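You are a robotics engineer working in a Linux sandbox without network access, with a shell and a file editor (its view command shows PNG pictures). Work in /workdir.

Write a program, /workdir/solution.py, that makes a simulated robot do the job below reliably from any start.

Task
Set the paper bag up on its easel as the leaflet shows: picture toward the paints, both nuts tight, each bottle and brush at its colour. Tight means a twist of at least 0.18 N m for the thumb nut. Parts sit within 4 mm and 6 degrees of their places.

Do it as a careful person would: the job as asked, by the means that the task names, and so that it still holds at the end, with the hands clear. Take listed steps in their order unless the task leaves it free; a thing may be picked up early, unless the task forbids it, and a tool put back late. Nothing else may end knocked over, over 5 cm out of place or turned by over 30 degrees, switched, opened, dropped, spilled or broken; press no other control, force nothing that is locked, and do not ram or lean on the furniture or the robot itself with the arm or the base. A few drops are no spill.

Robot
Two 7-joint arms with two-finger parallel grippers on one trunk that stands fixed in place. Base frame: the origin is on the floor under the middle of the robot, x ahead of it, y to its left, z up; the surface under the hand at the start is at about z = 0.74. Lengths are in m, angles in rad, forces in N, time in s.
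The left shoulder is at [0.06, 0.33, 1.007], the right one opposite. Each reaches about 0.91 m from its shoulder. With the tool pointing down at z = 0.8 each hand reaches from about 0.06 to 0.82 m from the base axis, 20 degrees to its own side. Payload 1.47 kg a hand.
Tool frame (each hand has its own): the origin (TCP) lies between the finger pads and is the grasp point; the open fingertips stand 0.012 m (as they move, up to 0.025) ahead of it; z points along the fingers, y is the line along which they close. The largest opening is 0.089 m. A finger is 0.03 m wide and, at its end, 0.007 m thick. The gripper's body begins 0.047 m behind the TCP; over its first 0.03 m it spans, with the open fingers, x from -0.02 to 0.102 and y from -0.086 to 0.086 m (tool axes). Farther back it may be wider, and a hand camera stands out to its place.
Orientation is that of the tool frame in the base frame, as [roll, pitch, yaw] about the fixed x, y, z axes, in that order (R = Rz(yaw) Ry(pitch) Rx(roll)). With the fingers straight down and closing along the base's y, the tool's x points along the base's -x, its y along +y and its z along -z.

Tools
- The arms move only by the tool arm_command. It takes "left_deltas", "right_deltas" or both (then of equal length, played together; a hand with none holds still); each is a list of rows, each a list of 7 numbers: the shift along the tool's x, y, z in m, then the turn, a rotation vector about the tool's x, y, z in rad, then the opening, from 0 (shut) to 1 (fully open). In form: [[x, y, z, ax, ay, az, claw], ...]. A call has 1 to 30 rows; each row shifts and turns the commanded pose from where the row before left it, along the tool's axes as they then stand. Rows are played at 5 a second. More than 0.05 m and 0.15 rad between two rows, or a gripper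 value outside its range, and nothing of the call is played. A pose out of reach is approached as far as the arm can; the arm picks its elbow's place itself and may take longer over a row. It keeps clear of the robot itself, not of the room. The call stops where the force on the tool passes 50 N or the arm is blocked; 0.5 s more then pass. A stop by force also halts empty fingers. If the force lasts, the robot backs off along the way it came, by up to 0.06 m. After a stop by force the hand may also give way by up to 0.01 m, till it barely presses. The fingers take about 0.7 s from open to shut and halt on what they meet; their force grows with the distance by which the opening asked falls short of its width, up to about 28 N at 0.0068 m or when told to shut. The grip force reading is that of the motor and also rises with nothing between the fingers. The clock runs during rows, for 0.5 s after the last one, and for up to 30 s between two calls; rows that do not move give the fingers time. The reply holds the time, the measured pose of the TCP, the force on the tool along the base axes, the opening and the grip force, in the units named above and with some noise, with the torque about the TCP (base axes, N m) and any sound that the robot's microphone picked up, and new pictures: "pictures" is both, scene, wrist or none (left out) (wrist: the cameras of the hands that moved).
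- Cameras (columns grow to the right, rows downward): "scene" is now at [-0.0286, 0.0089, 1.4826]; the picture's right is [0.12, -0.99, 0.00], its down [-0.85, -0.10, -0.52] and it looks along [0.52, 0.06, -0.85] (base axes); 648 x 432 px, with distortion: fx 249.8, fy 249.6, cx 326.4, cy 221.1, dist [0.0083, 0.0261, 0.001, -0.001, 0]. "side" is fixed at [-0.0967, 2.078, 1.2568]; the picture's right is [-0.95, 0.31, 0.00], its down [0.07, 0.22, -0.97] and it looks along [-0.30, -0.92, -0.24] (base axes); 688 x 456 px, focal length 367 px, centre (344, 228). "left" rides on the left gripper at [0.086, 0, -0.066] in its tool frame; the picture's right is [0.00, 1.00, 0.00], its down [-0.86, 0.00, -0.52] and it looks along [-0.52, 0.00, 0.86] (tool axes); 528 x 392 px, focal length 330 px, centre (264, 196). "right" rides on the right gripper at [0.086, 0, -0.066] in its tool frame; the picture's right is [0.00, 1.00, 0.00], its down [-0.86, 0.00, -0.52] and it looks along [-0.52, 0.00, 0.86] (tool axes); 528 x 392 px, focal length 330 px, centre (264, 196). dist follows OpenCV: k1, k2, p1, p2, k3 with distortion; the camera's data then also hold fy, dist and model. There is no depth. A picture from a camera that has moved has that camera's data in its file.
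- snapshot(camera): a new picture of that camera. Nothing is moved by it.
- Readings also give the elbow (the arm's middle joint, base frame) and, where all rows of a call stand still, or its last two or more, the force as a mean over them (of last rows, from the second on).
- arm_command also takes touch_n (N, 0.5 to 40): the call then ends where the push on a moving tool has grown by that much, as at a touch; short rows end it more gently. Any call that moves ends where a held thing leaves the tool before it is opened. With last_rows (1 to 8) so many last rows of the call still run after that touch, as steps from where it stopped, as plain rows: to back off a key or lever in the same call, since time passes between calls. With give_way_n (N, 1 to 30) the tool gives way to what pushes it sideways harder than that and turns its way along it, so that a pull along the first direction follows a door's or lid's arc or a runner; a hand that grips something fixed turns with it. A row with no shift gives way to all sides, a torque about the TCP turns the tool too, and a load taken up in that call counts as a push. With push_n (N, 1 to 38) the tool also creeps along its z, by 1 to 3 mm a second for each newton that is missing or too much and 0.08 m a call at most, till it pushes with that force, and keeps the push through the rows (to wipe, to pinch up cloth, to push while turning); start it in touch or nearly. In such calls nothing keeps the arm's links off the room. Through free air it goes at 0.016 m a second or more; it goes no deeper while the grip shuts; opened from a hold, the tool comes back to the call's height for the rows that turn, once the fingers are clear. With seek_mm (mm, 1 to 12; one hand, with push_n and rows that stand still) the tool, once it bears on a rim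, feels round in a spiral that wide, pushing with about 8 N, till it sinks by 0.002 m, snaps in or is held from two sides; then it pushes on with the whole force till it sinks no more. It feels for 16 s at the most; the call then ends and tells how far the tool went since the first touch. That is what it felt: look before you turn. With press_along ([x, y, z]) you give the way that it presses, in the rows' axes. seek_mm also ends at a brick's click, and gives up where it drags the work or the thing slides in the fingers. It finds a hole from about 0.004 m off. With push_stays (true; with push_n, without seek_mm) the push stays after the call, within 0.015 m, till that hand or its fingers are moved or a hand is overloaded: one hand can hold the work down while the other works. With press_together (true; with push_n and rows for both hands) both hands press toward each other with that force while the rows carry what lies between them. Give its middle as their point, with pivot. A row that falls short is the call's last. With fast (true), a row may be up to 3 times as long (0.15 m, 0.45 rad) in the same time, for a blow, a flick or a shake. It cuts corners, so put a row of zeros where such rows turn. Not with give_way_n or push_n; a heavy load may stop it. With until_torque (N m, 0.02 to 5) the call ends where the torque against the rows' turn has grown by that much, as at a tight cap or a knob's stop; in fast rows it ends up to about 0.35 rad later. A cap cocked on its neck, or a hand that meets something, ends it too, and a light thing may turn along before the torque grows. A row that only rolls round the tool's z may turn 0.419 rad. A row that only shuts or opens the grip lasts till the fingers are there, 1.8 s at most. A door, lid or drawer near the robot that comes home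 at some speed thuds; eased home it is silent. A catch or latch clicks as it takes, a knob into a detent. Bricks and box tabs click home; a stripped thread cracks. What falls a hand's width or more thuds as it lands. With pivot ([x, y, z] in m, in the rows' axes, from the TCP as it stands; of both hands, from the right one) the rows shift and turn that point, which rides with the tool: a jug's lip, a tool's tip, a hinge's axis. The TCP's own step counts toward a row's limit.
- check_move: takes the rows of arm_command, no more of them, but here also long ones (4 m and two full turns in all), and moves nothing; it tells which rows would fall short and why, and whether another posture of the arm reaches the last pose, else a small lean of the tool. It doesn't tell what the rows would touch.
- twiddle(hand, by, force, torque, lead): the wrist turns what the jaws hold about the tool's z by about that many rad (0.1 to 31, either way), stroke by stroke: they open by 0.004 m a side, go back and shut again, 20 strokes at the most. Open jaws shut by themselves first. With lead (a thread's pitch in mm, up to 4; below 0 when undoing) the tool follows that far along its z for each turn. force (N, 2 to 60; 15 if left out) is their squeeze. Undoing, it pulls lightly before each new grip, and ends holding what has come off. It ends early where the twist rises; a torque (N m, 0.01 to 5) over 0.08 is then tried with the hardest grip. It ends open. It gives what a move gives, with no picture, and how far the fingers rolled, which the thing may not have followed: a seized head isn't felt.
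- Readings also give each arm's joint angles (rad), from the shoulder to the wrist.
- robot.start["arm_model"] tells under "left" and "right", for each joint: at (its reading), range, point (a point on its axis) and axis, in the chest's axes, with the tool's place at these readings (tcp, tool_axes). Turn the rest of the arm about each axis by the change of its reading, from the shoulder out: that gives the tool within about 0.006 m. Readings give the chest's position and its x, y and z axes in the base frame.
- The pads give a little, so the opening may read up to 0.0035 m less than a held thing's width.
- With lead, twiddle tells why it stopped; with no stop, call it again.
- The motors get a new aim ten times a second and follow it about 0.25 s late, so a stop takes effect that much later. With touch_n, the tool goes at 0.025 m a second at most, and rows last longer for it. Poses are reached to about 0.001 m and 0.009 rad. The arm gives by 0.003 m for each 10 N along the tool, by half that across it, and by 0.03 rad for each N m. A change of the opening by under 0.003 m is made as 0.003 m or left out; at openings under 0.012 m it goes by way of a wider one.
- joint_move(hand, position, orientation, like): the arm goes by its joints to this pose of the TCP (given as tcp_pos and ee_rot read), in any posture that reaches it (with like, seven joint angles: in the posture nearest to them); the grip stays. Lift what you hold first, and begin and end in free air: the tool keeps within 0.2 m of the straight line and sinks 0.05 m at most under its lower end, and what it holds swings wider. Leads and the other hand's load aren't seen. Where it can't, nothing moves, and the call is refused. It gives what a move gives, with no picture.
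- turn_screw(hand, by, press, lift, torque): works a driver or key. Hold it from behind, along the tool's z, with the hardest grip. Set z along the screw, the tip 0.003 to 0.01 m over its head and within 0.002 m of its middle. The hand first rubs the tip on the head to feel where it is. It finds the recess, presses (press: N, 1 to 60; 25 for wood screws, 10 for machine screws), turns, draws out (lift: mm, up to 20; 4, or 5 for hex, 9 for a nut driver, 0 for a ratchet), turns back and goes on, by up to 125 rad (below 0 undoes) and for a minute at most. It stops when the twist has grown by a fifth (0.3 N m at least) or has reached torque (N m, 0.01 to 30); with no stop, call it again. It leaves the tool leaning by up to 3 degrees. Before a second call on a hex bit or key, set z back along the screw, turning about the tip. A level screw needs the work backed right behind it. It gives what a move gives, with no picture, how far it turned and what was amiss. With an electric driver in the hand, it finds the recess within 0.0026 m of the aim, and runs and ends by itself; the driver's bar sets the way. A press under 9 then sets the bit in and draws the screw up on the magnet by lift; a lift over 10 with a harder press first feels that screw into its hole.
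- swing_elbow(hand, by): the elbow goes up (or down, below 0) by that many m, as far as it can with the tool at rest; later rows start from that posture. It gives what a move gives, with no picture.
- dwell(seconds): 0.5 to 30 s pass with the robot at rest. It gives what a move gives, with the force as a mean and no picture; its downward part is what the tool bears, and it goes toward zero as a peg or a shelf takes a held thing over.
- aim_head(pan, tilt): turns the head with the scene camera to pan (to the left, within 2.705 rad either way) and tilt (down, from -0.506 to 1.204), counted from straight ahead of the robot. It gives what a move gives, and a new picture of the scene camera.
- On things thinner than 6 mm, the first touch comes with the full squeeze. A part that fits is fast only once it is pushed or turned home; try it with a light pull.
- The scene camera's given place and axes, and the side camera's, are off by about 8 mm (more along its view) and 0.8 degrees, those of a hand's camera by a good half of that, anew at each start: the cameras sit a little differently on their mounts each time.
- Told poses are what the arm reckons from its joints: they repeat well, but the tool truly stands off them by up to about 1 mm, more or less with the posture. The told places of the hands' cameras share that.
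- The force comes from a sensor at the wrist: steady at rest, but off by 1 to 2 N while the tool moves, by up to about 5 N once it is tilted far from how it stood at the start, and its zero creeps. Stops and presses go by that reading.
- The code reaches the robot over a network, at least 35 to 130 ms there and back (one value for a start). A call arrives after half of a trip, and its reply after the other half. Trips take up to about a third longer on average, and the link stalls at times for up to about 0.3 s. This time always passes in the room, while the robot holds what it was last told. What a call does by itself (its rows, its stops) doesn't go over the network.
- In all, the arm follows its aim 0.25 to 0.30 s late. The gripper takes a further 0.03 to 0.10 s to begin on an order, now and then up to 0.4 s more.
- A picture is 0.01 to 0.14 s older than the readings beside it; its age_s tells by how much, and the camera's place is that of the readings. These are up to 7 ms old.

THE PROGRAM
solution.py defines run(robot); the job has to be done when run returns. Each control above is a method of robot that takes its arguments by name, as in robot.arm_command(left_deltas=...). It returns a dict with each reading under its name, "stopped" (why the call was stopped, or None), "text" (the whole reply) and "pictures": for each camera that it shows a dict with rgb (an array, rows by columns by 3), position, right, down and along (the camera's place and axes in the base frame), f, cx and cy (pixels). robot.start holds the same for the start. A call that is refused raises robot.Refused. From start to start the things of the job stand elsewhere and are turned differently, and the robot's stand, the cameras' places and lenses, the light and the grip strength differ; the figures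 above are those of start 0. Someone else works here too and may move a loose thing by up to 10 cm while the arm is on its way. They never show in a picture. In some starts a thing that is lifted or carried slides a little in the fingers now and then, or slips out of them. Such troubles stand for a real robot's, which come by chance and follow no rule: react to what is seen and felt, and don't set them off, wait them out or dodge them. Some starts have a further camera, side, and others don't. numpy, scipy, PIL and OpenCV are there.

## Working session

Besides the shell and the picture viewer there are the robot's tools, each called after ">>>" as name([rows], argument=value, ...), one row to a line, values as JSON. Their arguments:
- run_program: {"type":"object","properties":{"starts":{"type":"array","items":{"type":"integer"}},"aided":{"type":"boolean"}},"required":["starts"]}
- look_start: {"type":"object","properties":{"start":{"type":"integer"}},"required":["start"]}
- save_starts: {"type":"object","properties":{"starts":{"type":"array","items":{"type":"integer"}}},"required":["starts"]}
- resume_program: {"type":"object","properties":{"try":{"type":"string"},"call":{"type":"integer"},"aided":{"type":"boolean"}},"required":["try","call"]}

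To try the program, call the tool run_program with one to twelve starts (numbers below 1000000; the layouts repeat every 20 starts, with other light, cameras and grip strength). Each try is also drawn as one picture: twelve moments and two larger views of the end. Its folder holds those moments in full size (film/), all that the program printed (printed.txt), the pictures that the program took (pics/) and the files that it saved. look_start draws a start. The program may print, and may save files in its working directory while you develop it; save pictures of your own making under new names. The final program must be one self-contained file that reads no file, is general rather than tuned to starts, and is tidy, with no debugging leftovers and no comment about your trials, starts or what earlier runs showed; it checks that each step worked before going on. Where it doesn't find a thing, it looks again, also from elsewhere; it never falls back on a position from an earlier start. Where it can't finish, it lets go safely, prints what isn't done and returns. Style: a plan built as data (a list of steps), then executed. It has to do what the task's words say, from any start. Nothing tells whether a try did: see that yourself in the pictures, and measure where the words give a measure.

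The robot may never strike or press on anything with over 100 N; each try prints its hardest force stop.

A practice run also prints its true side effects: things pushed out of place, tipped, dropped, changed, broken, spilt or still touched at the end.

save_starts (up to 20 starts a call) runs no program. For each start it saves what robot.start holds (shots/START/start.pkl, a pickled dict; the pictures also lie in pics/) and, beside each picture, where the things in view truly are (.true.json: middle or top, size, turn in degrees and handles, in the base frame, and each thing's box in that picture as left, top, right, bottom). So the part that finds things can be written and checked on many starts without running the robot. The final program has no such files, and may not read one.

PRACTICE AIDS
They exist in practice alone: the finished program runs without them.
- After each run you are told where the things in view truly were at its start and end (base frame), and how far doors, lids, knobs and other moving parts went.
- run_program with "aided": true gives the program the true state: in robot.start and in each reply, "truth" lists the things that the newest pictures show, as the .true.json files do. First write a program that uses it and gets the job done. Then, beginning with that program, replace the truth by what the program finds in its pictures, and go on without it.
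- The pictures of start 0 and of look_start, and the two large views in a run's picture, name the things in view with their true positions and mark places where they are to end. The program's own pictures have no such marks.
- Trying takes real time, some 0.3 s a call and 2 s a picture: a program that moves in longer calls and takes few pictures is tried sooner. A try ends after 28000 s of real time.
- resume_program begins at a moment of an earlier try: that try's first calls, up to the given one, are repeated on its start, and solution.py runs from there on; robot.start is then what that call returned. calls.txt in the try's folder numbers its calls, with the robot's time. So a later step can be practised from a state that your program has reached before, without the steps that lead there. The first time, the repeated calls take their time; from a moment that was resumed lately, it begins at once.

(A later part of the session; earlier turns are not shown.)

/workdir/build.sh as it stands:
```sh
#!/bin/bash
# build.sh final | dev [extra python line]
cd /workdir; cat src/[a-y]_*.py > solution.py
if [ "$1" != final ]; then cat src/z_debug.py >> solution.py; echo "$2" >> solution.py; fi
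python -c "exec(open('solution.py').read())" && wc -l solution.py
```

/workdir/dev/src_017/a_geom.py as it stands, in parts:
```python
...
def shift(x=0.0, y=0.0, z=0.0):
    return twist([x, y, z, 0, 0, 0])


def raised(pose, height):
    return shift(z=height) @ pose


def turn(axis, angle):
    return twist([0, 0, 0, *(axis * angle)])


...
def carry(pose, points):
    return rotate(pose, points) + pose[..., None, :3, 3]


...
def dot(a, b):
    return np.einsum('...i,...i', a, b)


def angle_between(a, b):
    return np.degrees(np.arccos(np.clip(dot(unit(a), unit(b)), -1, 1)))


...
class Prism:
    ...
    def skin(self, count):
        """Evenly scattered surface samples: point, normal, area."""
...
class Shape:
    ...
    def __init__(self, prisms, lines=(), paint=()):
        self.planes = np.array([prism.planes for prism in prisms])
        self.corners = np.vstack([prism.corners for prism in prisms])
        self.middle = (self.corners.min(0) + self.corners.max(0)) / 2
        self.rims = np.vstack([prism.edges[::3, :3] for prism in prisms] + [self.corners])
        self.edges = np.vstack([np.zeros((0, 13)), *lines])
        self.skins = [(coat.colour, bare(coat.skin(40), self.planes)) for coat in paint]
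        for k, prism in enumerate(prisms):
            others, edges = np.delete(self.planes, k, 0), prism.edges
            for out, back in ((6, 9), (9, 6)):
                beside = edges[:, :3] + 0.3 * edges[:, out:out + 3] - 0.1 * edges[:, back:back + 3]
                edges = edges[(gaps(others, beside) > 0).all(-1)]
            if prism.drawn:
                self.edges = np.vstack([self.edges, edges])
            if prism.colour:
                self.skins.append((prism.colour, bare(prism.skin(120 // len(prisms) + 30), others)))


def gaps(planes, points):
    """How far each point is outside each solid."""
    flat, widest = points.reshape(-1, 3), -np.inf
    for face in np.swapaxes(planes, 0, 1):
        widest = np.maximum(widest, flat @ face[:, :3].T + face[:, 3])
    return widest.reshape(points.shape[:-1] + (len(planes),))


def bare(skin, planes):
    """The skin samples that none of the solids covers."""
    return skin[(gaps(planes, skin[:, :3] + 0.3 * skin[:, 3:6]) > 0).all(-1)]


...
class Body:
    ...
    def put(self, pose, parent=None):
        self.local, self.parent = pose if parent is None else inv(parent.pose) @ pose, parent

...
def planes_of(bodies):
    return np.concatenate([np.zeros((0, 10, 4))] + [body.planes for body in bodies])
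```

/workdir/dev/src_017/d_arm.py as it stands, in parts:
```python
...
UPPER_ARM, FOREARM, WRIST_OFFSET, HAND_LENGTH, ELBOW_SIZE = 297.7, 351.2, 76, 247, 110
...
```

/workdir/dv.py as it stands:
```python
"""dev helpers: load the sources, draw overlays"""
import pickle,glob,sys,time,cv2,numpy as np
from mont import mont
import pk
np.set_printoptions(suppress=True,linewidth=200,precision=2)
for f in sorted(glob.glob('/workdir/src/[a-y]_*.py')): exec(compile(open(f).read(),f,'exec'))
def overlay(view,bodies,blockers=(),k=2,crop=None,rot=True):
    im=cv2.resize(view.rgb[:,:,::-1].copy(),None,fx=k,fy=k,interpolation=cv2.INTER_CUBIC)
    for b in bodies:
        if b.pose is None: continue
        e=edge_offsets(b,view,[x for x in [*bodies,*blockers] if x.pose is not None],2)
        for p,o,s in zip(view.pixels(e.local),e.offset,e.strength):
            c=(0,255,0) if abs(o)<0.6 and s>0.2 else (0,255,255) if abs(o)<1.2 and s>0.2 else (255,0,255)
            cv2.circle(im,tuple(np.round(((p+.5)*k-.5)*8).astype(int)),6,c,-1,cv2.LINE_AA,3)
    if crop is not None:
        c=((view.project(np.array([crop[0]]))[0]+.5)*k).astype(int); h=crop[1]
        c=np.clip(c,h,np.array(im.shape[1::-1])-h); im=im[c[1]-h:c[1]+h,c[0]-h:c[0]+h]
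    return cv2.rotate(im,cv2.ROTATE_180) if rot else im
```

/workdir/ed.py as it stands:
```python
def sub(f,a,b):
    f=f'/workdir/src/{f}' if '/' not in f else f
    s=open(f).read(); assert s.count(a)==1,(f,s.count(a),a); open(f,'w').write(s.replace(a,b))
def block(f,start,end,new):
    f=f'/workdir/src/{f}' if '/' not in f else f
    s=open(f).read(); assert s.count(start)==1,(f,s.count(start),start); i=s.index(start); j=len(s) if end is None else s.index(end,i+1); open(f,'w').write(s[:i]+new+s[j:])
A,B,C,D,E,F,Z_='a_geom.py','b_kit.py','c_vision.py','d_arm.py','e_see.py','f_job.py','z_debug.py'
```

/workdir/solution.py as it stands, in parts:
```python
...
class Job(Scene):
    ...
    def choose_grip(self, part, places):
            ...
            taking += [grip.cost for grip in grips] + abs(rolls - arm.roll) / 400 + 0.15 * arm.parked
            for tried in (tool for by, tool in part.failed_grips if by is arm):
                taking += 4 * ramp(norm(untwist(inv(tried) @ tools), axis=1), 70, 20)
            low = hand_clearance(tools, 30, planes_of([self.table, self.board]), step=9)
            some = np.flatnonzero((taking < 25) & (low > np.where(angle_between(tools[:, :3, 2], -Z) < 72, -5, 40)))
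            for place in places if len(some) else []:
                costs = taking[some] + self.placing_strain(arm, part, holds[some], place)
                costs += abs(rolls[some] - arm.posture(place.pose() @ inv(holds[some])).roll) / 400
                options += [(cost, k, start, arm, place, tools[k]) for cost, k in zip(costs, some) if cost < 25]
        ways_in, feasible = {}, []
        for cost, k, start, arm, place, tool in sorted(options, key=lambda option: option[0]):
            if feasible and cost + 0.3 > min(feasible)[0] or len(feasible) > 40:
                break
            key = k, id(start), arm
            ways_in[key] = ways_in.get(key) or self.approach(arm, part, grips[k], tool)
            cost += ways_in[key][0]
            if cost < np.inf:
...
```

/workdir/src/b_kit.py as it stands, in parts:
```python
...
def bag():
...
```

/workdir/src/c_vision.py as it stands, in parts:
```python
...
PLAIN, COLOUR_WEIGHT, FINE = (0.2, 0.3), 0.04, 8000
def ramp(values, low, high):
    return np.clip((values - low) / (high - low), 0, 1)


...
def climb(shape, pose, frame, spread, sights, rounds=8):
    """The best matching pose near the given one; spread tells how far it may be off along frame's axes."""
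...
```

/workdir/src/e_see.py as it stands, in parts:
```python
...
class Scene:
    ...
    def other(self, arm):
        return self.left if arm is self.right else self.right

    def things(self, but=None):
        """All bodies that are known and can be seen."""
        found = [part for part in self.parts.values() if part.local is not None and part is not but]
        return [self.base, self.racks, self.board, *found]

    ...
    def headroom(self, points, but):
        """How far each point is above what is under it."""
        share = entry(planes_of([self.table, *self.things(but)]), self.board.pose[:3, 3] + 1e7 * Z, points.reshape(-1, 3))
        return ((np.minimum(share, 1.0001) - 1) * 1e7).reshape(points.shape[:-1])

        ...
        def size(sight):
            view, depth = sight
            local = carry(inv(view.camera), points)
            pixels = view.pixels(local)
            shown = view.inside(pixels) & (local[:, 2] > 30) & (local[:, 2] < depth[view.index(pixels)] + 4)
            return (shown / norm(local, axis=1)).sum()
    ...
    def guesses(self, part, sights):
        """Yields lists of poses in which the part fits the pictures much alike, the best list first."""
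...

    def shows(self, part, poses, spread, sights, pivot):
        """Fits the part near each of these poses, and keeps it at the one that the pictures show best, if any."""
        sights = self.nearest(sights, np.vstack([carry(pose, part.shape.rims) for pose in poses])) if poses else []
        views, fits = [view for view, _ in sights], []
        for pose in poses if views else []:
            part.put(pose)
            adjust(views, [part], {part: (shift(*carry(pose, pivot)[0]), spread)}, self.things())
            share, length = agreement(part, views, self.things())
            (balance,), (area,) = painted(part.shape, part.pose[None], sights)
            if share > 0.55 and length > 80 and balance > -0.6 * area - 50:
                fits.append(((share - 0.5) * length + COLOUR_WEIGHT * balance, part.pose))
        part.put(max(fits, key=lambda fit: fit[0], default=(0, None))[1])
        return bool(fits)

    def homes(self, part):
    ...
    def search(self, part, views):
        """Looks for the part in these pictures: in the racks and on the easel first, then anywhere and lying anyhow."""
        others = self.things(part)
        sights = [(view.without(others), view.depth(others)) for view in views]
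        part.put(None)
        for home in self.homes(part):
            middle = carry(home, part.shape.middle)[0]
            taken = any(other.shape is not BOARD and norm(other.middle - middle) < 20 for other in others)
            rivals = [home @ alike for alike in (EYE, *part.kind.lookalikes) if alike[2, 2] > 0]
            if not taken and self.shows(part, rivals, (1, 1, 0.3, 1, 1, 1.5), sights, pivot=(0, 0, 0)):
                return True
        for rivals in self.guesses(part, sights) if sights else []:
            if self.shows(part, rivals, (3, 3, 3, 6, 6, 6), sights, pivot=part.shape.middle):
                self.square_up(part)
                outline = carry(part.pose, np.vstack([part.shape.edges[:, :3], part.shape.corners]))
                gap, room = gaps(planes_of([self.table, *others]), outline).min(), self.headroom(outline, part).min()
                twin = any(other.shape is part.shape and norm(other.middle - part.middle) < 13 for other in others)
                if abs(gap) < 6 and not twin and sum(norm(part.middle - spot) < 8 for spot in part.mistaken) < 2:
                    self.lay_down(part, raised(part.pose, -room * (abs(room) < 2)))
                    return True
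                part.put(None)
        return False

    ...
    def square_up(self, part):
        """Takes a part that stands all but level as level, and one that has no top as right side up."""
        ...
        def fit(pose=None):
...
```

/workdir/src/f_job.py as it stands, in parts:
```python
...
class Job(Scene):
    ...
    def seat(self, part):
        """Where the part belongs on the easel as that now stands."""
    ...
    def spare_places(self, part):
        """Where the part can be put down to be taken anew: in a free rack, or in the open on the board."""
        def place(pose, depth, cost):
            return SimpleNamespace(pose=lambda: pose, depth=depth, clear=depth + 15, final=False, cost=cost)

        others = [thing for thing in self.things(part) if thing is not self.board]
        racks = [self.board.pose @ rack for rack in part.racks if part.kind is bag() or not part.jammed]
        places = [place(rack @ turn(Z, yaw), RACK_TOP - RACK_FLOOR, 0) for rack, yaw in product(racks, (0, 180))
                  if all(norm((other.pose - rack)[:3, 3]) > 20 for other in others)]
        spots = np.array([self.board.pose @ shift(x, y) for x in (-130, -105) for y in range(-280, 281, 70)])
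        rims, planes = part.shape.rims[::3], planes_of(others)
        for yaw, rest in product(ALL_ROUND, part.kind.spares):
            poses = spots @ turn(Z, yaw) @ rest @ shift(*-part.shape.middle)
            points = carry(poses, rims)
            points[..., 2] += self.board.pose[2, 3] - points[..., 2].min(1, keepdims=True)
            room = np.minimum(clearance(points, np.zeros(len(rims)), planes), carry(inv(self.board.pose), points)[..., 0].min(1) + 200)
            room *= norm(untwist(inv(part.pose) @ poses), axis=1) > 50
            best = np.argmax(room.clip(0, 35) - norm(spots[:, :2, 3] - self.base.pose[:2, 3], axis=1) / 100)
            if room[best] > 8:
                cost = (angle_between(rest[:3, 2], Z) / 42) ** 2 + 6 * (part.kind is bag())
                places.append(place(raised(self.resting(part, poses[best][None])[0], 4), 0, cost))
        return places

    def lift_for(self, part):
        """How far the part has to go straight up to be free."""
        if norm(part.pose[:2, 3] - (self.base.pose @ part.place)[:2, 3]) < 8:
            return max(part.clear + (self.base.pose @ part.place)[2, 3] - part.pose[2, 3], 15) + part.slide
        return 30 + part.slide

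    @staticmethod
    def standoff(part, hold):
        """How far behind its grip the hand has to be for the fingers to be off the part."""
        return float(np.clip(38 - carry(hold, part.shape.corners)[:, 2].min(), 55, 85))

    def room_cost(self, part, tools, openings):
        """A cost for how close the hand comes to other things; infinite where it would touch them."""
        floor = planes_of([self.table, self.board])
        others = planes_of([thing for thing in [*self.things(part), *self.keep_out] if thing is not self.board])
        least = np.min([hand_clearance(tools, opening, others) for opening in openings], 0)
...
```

```bash
cd /workdir && cp -r src dev/src_018 && cat ed.py mock.py t19.py | head -150; grep -n "bend" src/*.py mock.py
```

```text
def sub(f,a,b):
    f=f'/workdir/src/{f}' if '/' not in f else f
    s=open(f).read(); assert s.count(a)==1,(f,s.count(a),a); open(f,'w').write(s.replace(a,b))
def block(f,start,end,new):
    f=f'/workdir/src/{f}' if '/' not in f else f
    s=open(f).read(); assert s.count(start)==1,(f,s.count(start),start); i=s.index(start); j=len(s) if end is None else s.index(end,i+1); open(f,'w').write(s[:i]+new+s[j:])
A,B,C,D,E,F,Z_='a_geom.py','b_kit.py','c_vision.py','d_arm.py','e_see.py','f_job.py','z_debug.py'
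"""kinematic mock with truth for perception: checks planning on all layouts"""
from dv import *
import dv
import os; FLIP=int(os.environ.get('FLIP',0))
class Refused(Exception): pass
class Mock:
    Refused=Refused
    def __init__(s,n):
        s.start=pk.start(n); s.n=n; s.time=0; s.calls=0; s.T={};s.o={};s.q={}
        for side in('left','right'):
            a=Arm(s,side); s.T[side]=a.pose; s.o[side]=a.opening; s.q[side]=a.joints
        s.model={side:Arm(s,side) for side in s.T}; s.width=None; s.turned=0; s.limit=set(); s.ymin=0; s.swings=0; s.jm=0; s.j2=0
    def reply(s,stopped=None):
        r={'stopped':stopped,'text':stopped or ''}
        for side,T in s.T.items():
            at=s.model[side].posture(T)
            r.update({side+'_tcp_pos':T[:3,3]/1000,side+'_ee_rot':Rotation.from_matrix(T[:3,:3]).as_euler('xyz'),side+'_opening':s.o[side]/1000,side+'_elbow':s.model[side].links(s.q[side])[0][3]/1000,side+'_wrist_force':[0,0,0],side+'_joint angles':np.radians(s.q[side])})
        return r
    def arm_command(s,**k):
        side='left' if 'left_deltas' in k else 'right'; rows=np.array(k[side+'_deltas']); assert 1<=len(rows)<=30
        lim=3 if k.get('fast') else 1
        assert norm(rows[:,:3],axis=1).max()<=0.05*lim and norm(rows[:,3:6],axis=1).max()<=0.15*lim and 0<=rows[:,6].min() and rows[:,6].max()<=1,rows
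        s.calls+=1; s.time+=0.7+0.2*len(rows); stop=None
        for r in rows:
            s.move(side,s.T[side]@twist([*r[:3]*1000,*np.degrees(r[3:6])])); s.o[side]=r[6]*89 if r[6]>0 else s.width-1
            if 'until_torque' in k:
                s.turned+=np.degrees(norm(r[3:6]))
                if s.turned>2200: stop='the torque grew; now the measured'; break
        return s.reply(stop)
    def check_move(s,**k): return {'text':'ok'}
    def jac(s,side):
        p,ax,T=s.model[side].links(s.q[side]); p=np.r_[p,T[None,:3,3]]; return np.r_[np.radians(np.cross(ax,p[7]-p[:7])).T,ax.T],p
    def move(s,side,G):
        for b in between(s.T[side],G,8,2):
            J,p=s.jac(side); a=s.model[side]; R=np.eye(3)
            for ax,d in zip(a.axes,s.q[side]-a.rest): R=R@cv2.Rodrigues(ax*np.radians(d))[0]
            R=R@a.pose[:3,:3]; e=np.r_[b[:3,3]-p[7],np.degrees(cv2.Rodrigues(b[:3,:3]@R.T)[0][:,0])]; r=a.ranges; W=np.ones(7)
            for _ in range(2):
                dq=W*(np.linalg.pinv(J*W,1e-3)@e); W=W*~((s.q[side]+dq<r[:,0])|(s.q[side]+dq>r[:,1]))
            s.q[side]=s.q[side]+dq; s.T[side]=b; s.j2=max(s.j2,abs(s.q[side][2]))
            r=s.model[side].ranges
            if s.q[side][3]<30 and not s.limit: print('   STRAIGHT',side,s.q[side].round(),desc(s.model[side],b),b[:3,3].round(),[f.name for f in __import__('traceback').extract_stack()[4:-2]])
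            if ((s.q[side]<r[:,0]).any() or (s.q[side]>r[:,1]).any()) and not s.limit: print('   LIMIT',side,s.q[side].round(),desc(s.model[side],b),b[:3,3].round(),[f.name for f in __import__('traceback').extract_stack()[4:-2]])
            if (s.q[side]<r[:,0]).any() or (s.q[side]>r[:,1]).any(): s.limit.add((side,int(np.argmax((s.q[side]<r[:,0])|(s.q[side]>r[:,1])))))
            if side=='right': s.ymin=min(s.ymin,p[3,1])
    def joint_move(s,hand,position,orientation,like):
        s.q[hand]=np.degrees(like); s.time+=2.5; s.jm+=1; return s.reply()
    def swing_elbow(s,hand,by):
        z0=s.jac(hand)[1][3,2]
        for _ in range(25):
            J,p=s.jac(hand); nul=np.linalg.svd(J)[2][-1]; z=[s.model[hand].links(s.q[hand]+k*nul*0.7)[0][3,2] for k in(-1,0,1)]
            if np.argmax(z)==1: break
            s.q[hand]=s.q[hand]+(np.argmax(z)-1)*nul*0.7
        s.swings+=1; s.time+=3; return s.reply()
def true_poses(n):
    B=shift(*pk.basepos(n)*1000,749); out={}; nuts=['left nut','right nut']
    for t in pk.truth(n):
        c=np.array(t['centre'])*1000
        if 'slotted' in t['name']: out['bar']=shift(*c)@turn(Z,t['yaw']+90)@shift(z=-5)
        if 'bottle' in t['name']: out['red bottle' if 'red' in t['name'] else 'green bottle']=shift(*c)@(turn(Z,-90)@turn(Y,90) if t['tilt']>45 else EYE)@shift(z=-50)
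        if 'nut' in t['name'] and nuts: out[nuts.pop(0)]=shift(*c)@turn(Z,180)@turn(Y,t['tilt'] or FLIP)@shift(z=-7)
    return B,out
def desc(arm,T):
    at=arm.posture(T); return f"{arm.side[0]} tilt {angle_between(T[:3,2],-Z):.0f} cam {np.round((T[:3,:3]@X),1)} slack {at.slack:.0f} roll {at.roll:.0f} bend {at.bend:.0f}"
def go(n,verbose=True):
    robot=Mock(n); B,poses=true_poses(n)
    class J(Job):
        def photo(s,arm=None): return SimpleNamespace(told=EYE,camera=EYE)
        def find_easel(s): s.base.put(B); s.board.put(B)
        def survey(s,side):
            arm=getattr(s,side); s.park(s.other(arm))
            for spot,d,yaw,slant in [((0,0),270,y,sl) for y,sl in ((0, 38), (90, 12), (180, 0), (270, 32))]+[((-60,arm.sign*290),340,y,sl) for y,sl in((270, 5), (90, 25), (20, 38))]:
                s.look_over(arm,spot,d,yaw,slant)
                if verbose>1: print('  look',desc(arm,arm.pose),arm.pose[:3,3].round(),round(robot.time))
        def take_stock(s):
            for p in s.parts.values():
                if p.racks: p.put(B@p.racks[0])
                elif p.name in poses: p.put(poses[p.name])
                else: p.put(B@shift(-140,-150-60*('left' in p.name))); print('  made up',p.name)
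            s.keep_out=s.keep_out[1:]
        def resight(s,p,v): return True
        def gauge(s,*a): return True
        def find(s,part,near=None): part.put(part.last)
        def let_go(s,arm,e):
            p=arm.held; Job.let_go(s,arm,e); p.last=s.resting(p,levelled(p.pose)[None])[0] if p.kind.flips and not e else raised(p.pose,6.2-4*(not e and p.pose[2,2]<.5))
            if p.kind is nut() and not e:
                t=angle_between(p.pose[:3,2],Z); s.lay_down(p,p.pose); p.last=s.resting(p,(p.pose@shift(z=7)@turn(Y,(0 if t<70 else 90 if t<113 else 180)-t)@shift(z=-7))[None])[0]; print('      nut put at tilt',round(t))
            p.put(p.last,p.parent)
        def pick(s,part,pose,arm,grip,back):
            part.put(pose); robot.width=grip.width; print(f'  {part.name}: pick',desc(arm,part.pose@grip.tool),'at',carry(grip.tool,[0,0,fingertip(grip.width)])[0].round(),'w',grip.width,'back',back[:3,3].round(),f'{time.time()-t0:.0f}s'); Job.pick(s,part,pose,arm,grip,back)
        def lower_into(s,arm,place):
            p=arm.held; hid=s.placing_strain(arm,p,p.local[None],place)[0]-max(arm.strain(place.pose()@inv(p.local)),arm.strain(raised(place.pose()@inv(p.local),place.clear+p.slide)))
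            print('      place',desc(arm,raised(place.pose()@inv(p.local),place.clear)),'final' if place.final else 'SPARE','HIDDEN' if hid>1 else '',round(float(s.placing_room(p,p.local,arm.opening+1,place)),1)); s.hid=hid>1; Job.lower_into(s,arm,place)
        def watch(s,arm,place): Job.watch(s,arm,place); h=s.other(arm); print(f"      watch {arm.held.name}",'NONE' if h.parked else '',desc(h,h.pose),'along',(h.pose@LENS)[:3,2].round(1))
        def choose_grip(s,part,places):
            t=time.time(); r=Job.choose_grip(s,part,places); return r
        def choose_stroke(s,part):
            r=Job.choose_stroke(s,part); robot.turned=0; robot.width=27; print('      stroke',desc(r[0],r[1]),r[2]); return r
    for st in PLAN: st.action=getattr(J,st.action.__name__)
    dv.Job=J; t0=time.time(); run(robot); dv.Job=Job
    print('start',n,'robot time',round(robot.time),'calls',robot.calls,'cpu',round(time.time()-t0),'swings',robot.swings,'jm',robot.jm,'j2',round(robot.j2),'limits',robot.limit,'elbow y rel',round(robot.ymin-B[1,3]))
if __name__=='__main__':
    for n in map(int,sys.argv[2:]): print('=== start',n,pk.basepos(n)); go(n,int(sys.argv[1]))
import mock
from mock import *
A=dv.Arm; tr=A.travel; st=A.stretches; al=A.allows
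log=[]
def stretches(s,poses,planes):
    r=st(s,poses,planes); log.append('ok' if r else ('limit %s'%s.bad.round() if s.bad is not None else 'elbow')); s.bad=None; return r
def allows(s,j):
    r=al(s,j); s.bad=None if r else j; return r
def travel(s,goal,planes,risk=None):
    log.clear()
    try: tr(s,goal,planes,risk)
    except NoWay:
        print('   NOWAY',s.joints.round(),desc(s,s.aim),s.aim[:3,3].round(),'->',desc(s,goal),goal[:3,3].round(),'room',s.clearance(np.array([s.aim,goal]),planes).round(),log[:3],[f.name for f in __import__('traceback').extract_stack()[3:-1]]); raise
A.travel=travel; A.stretches=stretches; A.allows=allows
for n in sys.argv[1:]: go(int(n),1)
src/d_arm.py:47:        """With the elbow up: the reach left over, the last joint's angle, the wrist's bend, elbow and wrist."""
src/d_arm.py:62:        bend = angle_between(fore, along) * np.where(dot(out, inward) < 0.35, 1, -1)
src/d_arm.py:63:        return SimpleNamespace(slack=UPPER_ARM + FOREARM - norm(wrist - self.shoulder, axis=-1), roll=roll, bend=bend,
src/d_arm.py:69:        fit = (at.slack > 6) & (at.slack < 505) & (at.bend > 10) & (at.bend < 150) & (abs(at.roll) < 166)
src/d_arm.py:73:        cost = (25 / np.maximum(at.slack, 1) + ramp(at.slack, 440, 505) + 2 * ramp(at.bend, 35, 10)
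src/d_arm.py:193:        """Goes straight up, or down, from its aim, whatever bends the arm meanwhile."""
src/d_arm.py:232:                    or at.bend.min() < min(5, at.bend[0] - 1)):
src/z_debug.py:54:    at = arm.posture(T); return f"{arm.side} tilt {angle_between(T[:3, 2], -Z):.0f} cam {T[:3, 0].round(1)} slack {at.slack:.0f} roll {at.roll:.0f} bend {at.bend:.0f}"
mock.py:64:    at=arm.posture(T); return f"{arm.side[0]} tilt {angle_between(T[:3,2],-Z):.0f} cam {np.round((T[:3,:3]@X),1)} slack {at.slack:.0f} roll {at.roll:.0f} bend {at.bend:.0f}"
```

```bash
cd /workdir && cat > /tmp/p1.py <<'EOF'
from ed import *
sub(D,'''        """With the elbow up: the reach left over, the last joint's angle, the wrist's bend, elbow and wrist."""''',
'''        """With the elbow up: the reach left over, the last joint's angle, the wrist's play, and where the joints are."""''')
sub(D,'''        bend = angle_between(fore, along) * np.where(dot(out, inward) < 0.35, 1, -1)
        return SimpleNamespace(slack=UPPER_ARM + FOREARM - norm(wrist - self.shoulder, axis=-1), roll=roll, bend=bend,
''','''        bend, swivel = angle_between(fore, along), angle_between(np.cross(fore, along), np.cross(fore, inward))
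        ease = np.min([bend - 10 * ramp(swivel, 90, 110), 160 - bend, 170 - swivel], 0)
        return SimpleNamespace(slack=UPPER_ARM + FOREARM - norm(wrist - self.shoulder, axis=-1), roll=roll, ease=ease,
''')
sub(D,'(at.bend > 10) & (at.bend < 150) &','(at.ease > 10) &')
sub(D,'ramp(at.bend, 35, 10)','ramp(at.ease, 35, 10)')
sub(D,'at.bend.min() < min(5, at.bend[0] - 1)','at.ease.min() < min(5, at.ease[0] - 1)')
sub(Z_,'at.bend','at.ease')
sub('/workdir/mock.py','at.bend','at.ease')
sub(F,'''        """Where the part can be put down to be taken anew: in a free rack, or in the open on the board."""
        def place(pose, depth, cost):
            return SimpleNamespace(pose=lambda: pose, depth=depth, clear=depth + 15, final=False, cost=cost)
''','''        """Where the part can be put down to be taken anew: in a free rack, in the open, or the bag backwards in the easel."""
        def place(pose, depth, cost, clear=None):
            return SimpleNamespace(pose=lambda: pose, depth=depth, clear=clear or depth + 15, final=False, cost=cost)
''')
sub(F,'''        spots = np.array([self.board.pose @ shift(x, y) for x in (-130, -105)''','''        if part.kind is bag() and not part.jammed:
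            places.append(place(self.seat(part) @ turn(Z, 180), part.depth, 1, part.clear))
        spots = np.array([self.board.pose @ shift(x, y) for x in (-130, -105)''')
EOF
PYTHONPATH=. python /tmp/p1.py && cat dv.py | head -20; ./build.sh dev "" ; (timeout 560 python -W ignore t52.py 0 bag "[1,3,5,7]" 2>&1 | tail -5) & (timeout 560 python -W ignore t52.py 0 bag "[13,18,0,9]" 2>&1 | tail -5); wait
```

```text
"""dev helpers: load the sources, draw overlays"""
import pickle,glob,sys,time,cv2,numpy as np
from mont import mont
import pk
np.set_printoptions(suppress=True,linewidth=200,precision=2)
for f in sorted(glob.glob('/workdir/src/[a-y]_*.py')): exec(compile(open(f).read(),f,'exec'))
def overlay(view,bodies,blockers=(),k=2,crop=None,rot=True):
    im=cv2.resize(view.rgb[:,:,::-1].copy(),None,fx=k,fy=k,interpolation=cv2.INTER_CUBIC)
    for b in bodies:
        if b.pose is None: continue
        e=edge_offsets(b,view,[x for x in [*bodies,*blockers] if x.pose is not None],2)
        for p,o,s in zip(view.pixels(e.local),e.offset,e.strength):
            c=(0,255,0) if abs(o)<0.6 and s>0.2 else (0,255,255) if abs(o)<1.2 and s>0.2 else (255,0,255)
            cv2.circle(im,tuple(np.round(((p+.5)*k-.5)*8).astype(int)),6,c,-1,cv2.LINE_AA,3)
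    if crop is not None:
        c=((view.project(np.array([crop[0]]))[0]+.5)*k).astype(int); h=crop[1]
        c=np.clip(c,h,np.array(im.shape[1::-1])-h); im=im[c[1]-h:c[1]+h,c[0]-h:c[0]+h]
    return cv2.rotate(im,cv2.ROTATE_180) if rot else im
2096 solution.py
1 [ 0.58 -0.1 ] - 2 - 2 - 2 2 2 1 2 1 
3 [0.53 0.05] 3 3 3 3 - 3 3 3 1 3 1 
5 [0.58 0.05] - 3 3 3 - 3 3 3 1 3 1 
7 [ 0.68 -0.05] - - - - - - - - 1 - 1 
13 [ 0.63 -0.  ] 3 3 3 3 - 3 3 3 1 3 1 
18 [0.58 0.1 ] 3 3 3 3 - - 3 3 1 3 1 
0 [0.43 0.05] - 2 - 2 - - 2 2 1 - 1 
9 [ 0.48 -0.1 ] 2 3 2 2 1 2 2 6 1 2 1 
```

```bash
cd /workdir && cat > /tmp/p2.py <<'EOF'
from ed import *
sub(E,'''    def shows(self, part, poses, spread, sights, pivot):
        """Fits the part near each of these poses, and keeps it at the one that the pictures show best, if any."""
''','''    def shows(self, part, poses, spread, sights, pivot, likely=lambda part: True):
        """Fits the part near each of these poses, and keeps it at the likely one that the pictures show best, if any."""
''')
sub(E,'''            if share > 0.55 and length > 80 and balance > -0.6 * area - 50:
                fits.append(((share - 0.5) * length + COLOUR_WEIGHT * balance, part.pose))
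        part.put(max(fits, key=lambda fit: fit[0], default=(0, None))[1])
        return bool(fits)
''','''            evidence = (share - 0.5) * length + COLOUR_WEIGHT * balance
            if share > 0.55 and length > 80 and balance > -0.6 * area - 50 and evidence > part.kind.size.max() / 3 and likely(part):
                fits.append((evidence, part.pose))
        part.put(max(fits, key=lambda fit: fit[0], default=(0, None))[1])
        return bool(fits)

    def may_lie(self, part):
        """Whether the part, as it is known, rests on something, is not its twin, and has not been missed there before."""
        others = self.things(part)
        gap = gaps(planes_of([self.table, *others]), carry(part.pose, part.shape.outline)).min()
        twin = any(other.shape is part.shape and norm(other.middle - part.middle) < 13 for other in others)
        return abs(gap) < 6 and not twin and sum(norm(part.middle - spot) < 8 for spot in part.mistaken) < 2
''')
block(E,'''            if not taken and self.shows(part, rivals, (1, 1, 0.3, 1, 1, 1.5)''','''    @staticmethod
    def lay_down''','''            if part.last_seen is not None and not taken:
                rivals = [climb(part.shape, pose, pose, (0.7, 0.7, 0.3, 2, 2, 1), sights)[0] for pose in rivals]
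            if not taken and self.shows(part, rivals, (1, 1, 0.3, 1, 1, 1.5), sights, (0, 0, 0)):
                return True
        for rivals in self.guesses(part, sights) if sights else []:
            if self.shows(part, rivals, (3, 3, 3, 6, 6, 6), sights, part.shape.middle, self.may_lie):
                self.square_up(part)
                room = self.headroom(carry(part.pose, part.shape.outline), part).min()
                self.lay_down(part, raised(part.pose, -room * (abs(room) < 2)))
                return True
        return False

''')
sub(A,'''                self.skins.append((prism.colour, bare(prism.skin(120 // len(prisms) + 30), others)))
''','''                self.skins.append((prism.colour, bare(prism.skin(120 // len(prisms) + 30), others)))
        self.outline = np.vstack([self.edges[:, :3], self.corners])
''')
EOF
PYTHONPATH=. python /tmp/p2.py; cat t27.py lg.py t8.py; ls runs | tail -20
```

```text
"""offline search after drops: run:first-photo[,photos...]:part"""
from lg import *
from t8 import W
def truth_for(L,views,p):
    key=[w for k,w in W.items() if p.name.endswith(k)][0]; c={tuple(t['centre']):t for v in views for t in v.truth or [] if key in t['name']}
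    known=[q.middle for q in L.job.parts.values() if q is not p and q.local is not None and q.shape is p.shape]
    c=[t for t in c.values() if all(norm(np.array(t['centre'])*1000-m)>8 for m in known)]
    return c[-1] if c else None
def one(L,e,verbose=False):
    p,views=L.at(e); j=L.job; p.mistaken=[]; t0=time.process_time(); t=truth_for(L,views,p)
    def er(pose): return f"{(carry(pose,p.shape.middle)[0]-np.array(t['centre'])*1000).round(1)} tilt {angle_between(pose[:3,2],Z):.0f}/{t['tilt']}" if t else 'no truth'
    from t31 import spy
    undo=spy(j,lambda p:er(p.pose)) if verbose else lambda:0
    ok=j.search(p,views); undo()
    print(L.name,[v.n for v in views],p.name,er(p.pose) if ok else 'NOT FOUND'+(' (visible)' if t else ''),f'{time.process_time()-t0:.0f}s',flush=True)
    return p,views,ok
if __name__=='__main__':
    ims=[]
    for a in sys.argv[2:]:
        run,ns=a.split(':'); L=Log(run); L.name=run; seen=set()
        for e in L.vis:
            if e[2]=='search' and e[1]>52:
                last=e[3][1][1][-1][1]
                if last not in seen and (ns=='*' or str(last) in ns.split(',')):
                    seen.add(last); p,views,ok=one(L,e,int(sys.argv[1])); ims.append(cv2.resize(overlay(views[-1],L.job.things(),rot=False),None,fx=.5,fy=.5,interpolation=cv2.INTER_AREA))
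    mont(ims,3,'v/s%s.png'%sys.argv[2][-1],labels=['']*len(ims))
"""offline access to a run's log"""
from dv import *
def load(path):
    f=open(path,'rb'); d=pickle.load(f)
    if 'events' in d: return d
    ev=[]
    try:
        while 1: ev.append(pickle.load(f))
    except Exception: return dict(start=d,events=ev)
class Log:
    def __init__(s,run):
        d=load(glob.glob(f'/workdir/runs/{run}/**/log.pkl',recursive=True)[0]); s.start=d['start']; s.ev=d['events']
        s.photos={e[2]:e for e in s.ev if e[0]=='photo'}; s.vis=[e for e in s.ev if e[0]=='vision']; s.calls={e[1]:e for e in s.ev if e[0]=='call'}
        s.Refused=Exception; s.job=Job(s); s.cache={}
    def thing(s,n): return None if n is None else s.job.parts.get(n) or getattr(s.job,n)
    def restore(s,st):
        j=s.job; j.base.local=st['base']; j.board.local=st['board']
        for k,(loc,par,se,ti,*more) in st['parts'].items(): p=j.parts[k]; p.local,p.parent,p.seated,p.tight=loc,s.thing(par),se,ti; p.hold,p.last_seen=more or (loc,None)
        for k,a in st['arms'].items():
            arm=getattr(j,k); arm.pose,arm.opening,arm.elbow,arm.parked,arm.roll,arm.aim,arm.jaws=[a[x] for x in('pose','opening','elbow','parked','roll','aim','jaws')]; arm.mount.local=a['mount']; arm.held=s.thing(a['held'])
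        j.keep_out=[Body(sh,EYE,j.board) for sh in ([] if st['surveyed'] else [UNSURVEYED])+KEEP_OUT]
        return j
    def view(s,n):
        if n not in s.cache:
            _,_,_,side,pic,st,truth=s.photos[n]; pic=dict(pic); pic['rgb']=cv2.imdecode(pic['rgb'],1); blinds=[]
            for k,a in st['arms'].items():
                arm=Arm(s,k); arm.pose,arm.opening,arm.elbow=a['pose'],a['opening'],a['elbow']; blinds+=arm.bodies()[:1 if k==side else 2]
            s.cache[n]=View(pic,getattr(s.job,side).mount if side else s.job.head_mount,blinds); s.cache[n].n=n; s.cache[n].truth=truth; s.cache[n].side=side
        return s.cache[n]
    def arg(s,a):
        if a[0]=='view': v=s.view(a[1]); v.local=a[2]; return v
        if a[0]=='thing': return s.thing(a[1])
        if a[0]=='list': return [s.arg(b) for b in a[1]]
        return a[1]
    def at(s,e):
        s.restore(e[4]); return [s.arg(a) for a in e[3]]
    def show(s,n):
        s.restore(s.photos[n][5]); return overlay(s.view(n),s.job.things() if s.job.base.local is not None else [])
"""offline take_stock on logged surveys"""
from lg import *
def truthof(L):
    th={}
    for e in L.photos.values():
        for t in e[6] or []: th[(t['name'],tuple(t['centre']))]=t
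    return list(th.values())
W={'upright':'upright','bag':'gift bag','bar':'slotted','nut':'thumb nut','red bottle':'red craft','green bottle':'pine craft','black brush':'black mop','blue brush':'blue mop'}
def err(p,truth):
    if p.local is None: return f'{p.name} MISSING'
    key=[w for k,w in W.items() if p.name.endswith(k)][0]; t=min([t for t in truth if key in t['name']],key=lambda t:norm(np.array(t['centre'])*1000-p.middle))
    e=p.middle-np.array(t['centre'])*1000; dt=angle_between(p.pose[:3,2],Z)-min(t['tilt'],180-t['tilt'])
    return f"{p.name} {e.round(1)} tilt {t['tilt']}{dt:+.0f}" if norm(e)>1.6 or abs(dt)>2.5 else ''
def stock(run):
    L=Log(run); e=L.vis[0]; part,views=L.at(e); j=L.job; j.views={'all':views}; j.find=lambda *a:None; j.board.put(j.base.pose)
    t=time.process_time(); j.take_stock(); truth=truthof(L)
    print(run,f'{time.process_time()-t:.0f}s',untwist(inv(j.base.pose)@j.board.pose)[[0,1,5]],[x for x in (err(p,truth) for p in j.parts.values()) if x],flush=True); return L,j,views
if __name__=='__main__':
    for r in sys.argv[1:]: stock(r)
016_start125
016_start126
016_start129
016_start131
017_start140
017_start143
017_start147
017_start148
017_start156
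017_start157
017_start158
017_start159
018_start160
018_start161
018_start162
018_start164
018_start167
018_start169
018_start171
018_start173
```

```bash
cd /workdir && (timeout 570 python -W ignore t8.py 017_start140 017_start143 017_start147 017_start148 017_start157 017_start158 017_start159 018_start160 018_start161 018_start162 018_start173 2>&1 | cut -c1-220) & (cd /workdir; grep -n "search" runs/018_start169/*/dbg.txt runs/018_start169/dbg.txt 2>/dev/null | tail -8 | cut -c1-200; timeout 500 python -W ignore t27.py 0 '018_start169:*' '018_start164:*' 2>&1 | cut -c1-200); wait
```

```text
runs/018_start169/dbg.txt:102:[ 556.9 #264]   search -> bag  not found cpu 23.9
runs/018_start169/dbg.txt:103:[ 589.6 #270]   search -> bag  not found cpu 22.6
runs/018_start169/dbg.txt:104:[ 621.0 #279]   search -> bag  not found cpu 27.6
runs/018_start169/dbg.txt:105:[ 660.2 #288]   search -> bag  not found cpu 27.6
runs/018_start169/dbg.txt:106:[ 694.2 #294]   search -> bag  not found cpu 26.7
runs/018_start169/dbg.txt:109:[ 732.0 #302]   search -> bag [66, 67] not found cpu 12.7
runs/018_start169/dbg.txt:110:[ 751.8 #309]   search -> bag [66, 67, 68, 69] not found cpu 24.2
runs/018_start169/dbg.txt:111:[ 784.7 #315]   search -> bag  not found cpu 26.2
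018_start169 [2, 3, 4, 5, 6, 7, 8, 9, 10, 11, 12, 13, 14, 15] right upright [-0.1  0.2  0.1] tilt 0/0 2s
018_start169 [33, 34] bag [-0.1  0.3  0.5] tilt 90/90 11s
018_start169 [33, 34, 35, 36] bag [0.1 0.6 0.8] tilt 90/90 20s
018_start169 [38, 39] bag [-0.4  0.3  0.7] tilt 90/90 9s
018_start169 [38, 39, 40, 41] bag [-0.4  0.4  0.7] tilt 90/90 17s
018_start169 [48, 49] bag [-0.3  0.2 -0.4] tilt 3/3 1s
018_start169 [48, 49, 50, 51] bag [-0.3 -0.2 -0.4] tilt 3/3 3s
018_start169 [48, 49, 50, 51, 52, 53] bag [-0.3 -0.2 -0.3] tilt 3/3 4s
018_start169 [50, 51, 52, 53, 54, 55] bag [-0.2  0.1 -0.3] tilt 3/3 4s
018_start169 [52, 53, 54, 55, 56, 57] bag [-0.3  0.2 -0.1] tilt 3/3 4s
018_start169 [54, 55, 56, 57, 58, 59] bag NOT FOUND (visible) 25s
018_start169 [56, 57, 58, 59, 60, 61] bag NOT FOUND (visible) 29s
018_start169 [58, 59, 60, 61, 62, 63] bag NOT FOUND (visible) 29s
018_start169 [60, 61, 62, 63, 64, 65] bag NOT FOUND (visible) 30s
018_start169 [66, 67] bag [-0.3  0.3 -0.1] tilt 3/3 1s
018_start169 [66, 67, 68, 69] bag [-0.2 -0.1 -0.2] tilt 3/3 3s
018_start169 [66, 67, 68, 69, 70, 71] bag [-0.2 -0.1 -0.1] tilt 3/3 4s
018_start164 [33, 34] bag [ 0.3 -0.3  0.4] tilt 90/90 14s
018_start164 [33, 34, 35, 36] bag [ 0.1 -0.5  0.4] tilt 90/90 22s
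018_start164 [38, 39] bag [ 0.7 -0.   0.6] tilt 90/90 14s
018_start164 [38, 39, 40, 41] bag [ 0.5 -0.1  0.7] tilt 90/90 22s
017_start140 94s [0.55 0.1  0.  ] []
017_start143 99s [ 0.02  0.71 -0.3 ] ['bar [-0.6  1.9  0.1] tilt 0+0', 'right nut [-0.8  0.4  0.1] tilt 44+3', 'black brush [ 0.4  1.7 -0. ] tilt 0+0', 'blue brush [-0.2  1.8  0.1] tilt 0+0']
017_start147 112s [ 0.01  0.7  -0.27] ['bag [0.2 1.8 0.3] tilt 1-0', 'black brush [ 0.5  1.5 -0. ] tilt 0+0']
017_start148 97s [-0.38  0.24  0.12] ['right nut [ 0.1 -0.9  0. ] tilt 43+4']
017_start157 86s [ 0.03  0.66 -0.42] ['bag [-0.1  1.7  0.1] tilt 1-0', 'left nut [ 0.5 -2.1  0.9] tilt 0+7', 'black brush [ 0.8  1.7 -0.1] tilt 0+0', 'blue brush [ 0.1  1.9 -0. ] tilt 0+0']
```

```bash
cd /workdir && (timeout 570 python -W ignore t19.py 0 1 2 3 4 5 6 7 8 9 > /tmp/m1.txt 2>&1 &  timeout 570 python -W ignore t19.py 10 11 12 13 14 15 16 17 18 19 > /tmp/m2.txt 2>&1; wait); grep -hE "^start|Trying|NOWAY|LIMIT|STRAIGHT|Not done|Error" /tmp/m1.txt /tmp/m2.txt | cut -c1-200
```

```text
   NOWAY [  51.    6.    0.  139. -133.   24. -121.] r tilt 54 cam [ 0.5 -0.9  0. ] slack 308 roll -128 bend 14 [395.  54. 858.] -> r tilt 0 cam [0. 1. 0.] slack 223 roll -117 bend 69 [ 330. -470. 112
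   NOWAY [-41. -30.  -0. 119.  -0.  90. 109.] l tilt 0 cam [-0.9  0.5  0. ] slack 214 roll 109 bend 70 [ 300.  540. 1120.] -> l tilt 72 cam [ 0.3 -0.2  1. ] slack 489 roll 162 bend 24 [320.  70. 879.]
   NOWAY [-41. -30.  -0. 119.  -0.  90. 109.] l tilt 0 cam [-0.9  0.5  0. ] slack 214 roll 109 bend 70 [ 300.  540. 1120.] -> l tilt 54 cam [-0.7  0.2 -0.7] slack 451 roll 56 bend 13 [295.  62. 849.] 
start 0 robot time 888 calls 338 cpu 43 swings 0 jm 19 j2 51 limits set() elbow y rel -539
start 1 robot time 878 calls 335 cpu 33 swings 1 jm 11 j2 58 limits set() elbow y rel -264
start 2 robot time 891 calls 336 cpu 29 swings 1 jm 19 j2 72 limits set() elbow y rel -383
start 3 robot time 888 calls 350 cpu 32 swings 0 jm 12 j2 56 limits set() elbow y rel -539
start 4 robot time 841 calls 330 cpu 28 swings 0 jm 7 j2 51 limits set() elbow y rel -307
start 5 robot time 859 calls 333 cpu 25 swings 2 jm 8 j2 62 limits set() elbow y rel -434
start 6 robot time 872 calls 337 cpu 29 swings 2 jm 9 j2 48 limits set() elbow y rel -403
start 7 robot time 965 calls 431 cpu 29 swings 0 jm 14 j2 53 limits set() elbow y rel -334
start 8 robot time 912 calls 361 cpu 28 swings 4 jm 11 j2 56 limits set() elbow y rel -446
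start 9 robot time 844 calls 325 cpu 24 swings 1 jm 11 j2 47 limits set() elbow y rel -340
start 10 robot time 850 calls 332 cpu 37 swings 0 jm 14 j2 57 limits set() elbow y rel -540
   NOWAY [ 40.  24.   0.  76.   0.  80. -50.] l tilt 0 cam [ 0. -1. -0.] slack 67 roll -50 bend 80 [ 513.  -54. 1026.] -> l tilt 0 cam [ 1. -0.  0.] slack 215 roll -41 bend 70 [ 300.  540. 1120.] room
   NOWAY [ 40.  24.   0.  76.   0.  80. -50.] l tilt 0 cam [ 0. -1. -0.] slack 67 roll -50 bend 80 [ 513.  -54. 1026.] -> l tilt 0 cam [ 0.9 -0.5  0. ] slack 215 roll -71 bend 70 [ 300.  540. 1120.] r
start 11 robot time 848 calls 333 cpu 34 swings 0 jm 10 j2 46 limits set() elbow y rel -395
   NOWAY [-27. -32.   0. 121.  -0.  91. -87.] r tilt 0 cam [0.5 0.9 0. ] slack 223 roll -87 bend 69 [ 330. -470. 1120.] -> r tilt 54 cam [ 0.5 -0.9  0. ] slack 273 roll -127 bend 11 [445.  54. 858.] r
start 12 robot time 844 calls 334 cpu 30 swings 0 jm 13 j2 49 limits set() elbow y rel -517
start 13 robot time 862 calls 334 cpu 26 swings 0 jm 10 j2 54 limits set() elbow y rel -512
start 14 robot time 864 calls 333 cpu 27 swings 1 jm 14 j2 81 limits set() elbow y rel -526
start 15 robot time 887 calls 360 cpu 29 swings 0 jm 11 j2 54 limits set() elbow y rel -282
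start 16 robot time 847 calls 331 cpu 26 swings 0 jm 13 j2 49 limits set() elbow y rel -419
start 17 robot time 839 calls 332 cpu 28 swings 0 jm 9 j2 56 limits set() elbow y rel -532
start 18 robot time 861 calls 333 cpu 28 swings 1 jm 11 j2 51 limits set() elbow y rel -525
start 19 robot time 881 calls 336 cpu 27 swings 0 jm 16 j2 50 limits set() elbow y rel -458
```

```bash
cd /workdir && cat > /tmp/p3.py <<'EOF'
from ed import *
sub(D,'''roll=roll, ease=ease,
                               elbow=elbow''','''roll=roll, ease=ease,
                               swivel=swivel, elbow=elbow''')
sub(D,'''2 * ramp(at.ease, 35, 10)
''','''2 * ramp(at.ease, 35, 10) + 6 * ramp(at.swivel, 100, 120)
''')
sub(D,'''or at.ease.min() < min(5, at.ease[0] - 1)):''','''or at.ease.min() < min(5, at.ease[0] - 1) or at.swivel.max() > max(90, *at.swivel[[0, -1]]) + 25):''')
EOF
PYTHONPATH=. python /tmp/p3.py; (timeout 570 python -W ignore t19.py 0 2 6 9 11 12 14 17 > /tmp/m1.txt 2>&1 &  timeout 570 python -W ignore t52.py 0 bag "[1,3,18]" > /tmp/m2.txt 2>&1; wait); grep -hE "^start|Trying|NOWAY|LIMIT|STRAIGHT|Not done|Error" /tmp/m1.txt | cut -c1-200; cat /tmp/m2.txt
```

```text
   NOWAY [ 60. -33.   0. 145. -27.  39. -44.] r tilt 36 cam [-0.5  0.9  0. ] slack 331 roll -47 bend 40 [ 312.   10. 1059.] -> r tilt 0 cam [0.9 0.5 0. ] slack 223 roll -57 bend 69 [ 330. -470. 1120.]
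   NOWAY [-41. -30.   0. 119.  -0.  90. 109.] l tilt 0 cam [-0.9  0.5  0. ] slack 214 roll 109 bend 70 [ 300.  540. 1120.] -> l tilt 72 cam [ 0.3 -0.2  1. ] slack 489 roll 162 bend 24 [320.  70. 879.]
start 0 robot time 855 calls 333 cpu 37 swings 0 jm 16 j2 57 limits set() elbow y rel -539
start 2 robot time 882 calls 335 cpu 38 swings 1 jm 18 j2 72 limits set() elbow y rel -383
start 6 robot time 869 calls 336 cpu 42 swings 1 jm 9 j2 54 limits set() elbow y rel -378
start 9 robot time 844 calls 327 cpu 35 swings 1 jm 10 j2 47 limits set() elbow y rel -338
   NOWAY [ 34.  24.   8.  76.  -3.  80. -48.] l tilt 0 cam [ 0. -1.  0.] slack 67 roll -50 bend 80 [ 513.  -54. 1026.] -> l tilt 0 cam [ 1. -0.  0.] slack 215 roll -41 bend 70 [ 300.  540. 1120.] room
start 11 robot time 846 calls 332 cpu 29 swings 1 jm 8 j2 47 limits set() elbow y rel -395
start 12 robot time 846 calls 336 cpu 33 swings 0 jm 12 j2 47 limits set() elbow y rel -517
start 14 robot time 862 calls 334 cpu 36 swings 0 jm 15 j2 46 limits set() elbow y rel -487
start 17 robot time 850 calls 333 cpu 38 swings 0 jm 12 j2 49 limits set() elbow y rel -525
1 [ 0.58 -0.1 ] - 2 - - - 2 2 2 1 2 1 
3 [0.53 0.05] - 3 3 3 - 3 3 3 1 3 1 
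18 [0.58 0.1 ] 3 3 3 3 - - 3 3 1 3 1 
```

```bash
cd /workdir && cat > /tmp/p4.py <<'EOF'
from ed import *
sub(F,'for cost, k in zip(costs, some) if cost < 25]','for cost, k in zip(costs, some) if cost < 35]')
EOF
PYTHONPATH=. python /tmp/p4.py; ./build.sh dev ""; tail -3 solution.py
```

```text
2103 solution.py
    finally:
        _say('end; cpu', round(_time.process_time()), 'rss', __import__('resource').getrusage(0).ru_maxrss // 1024)
```

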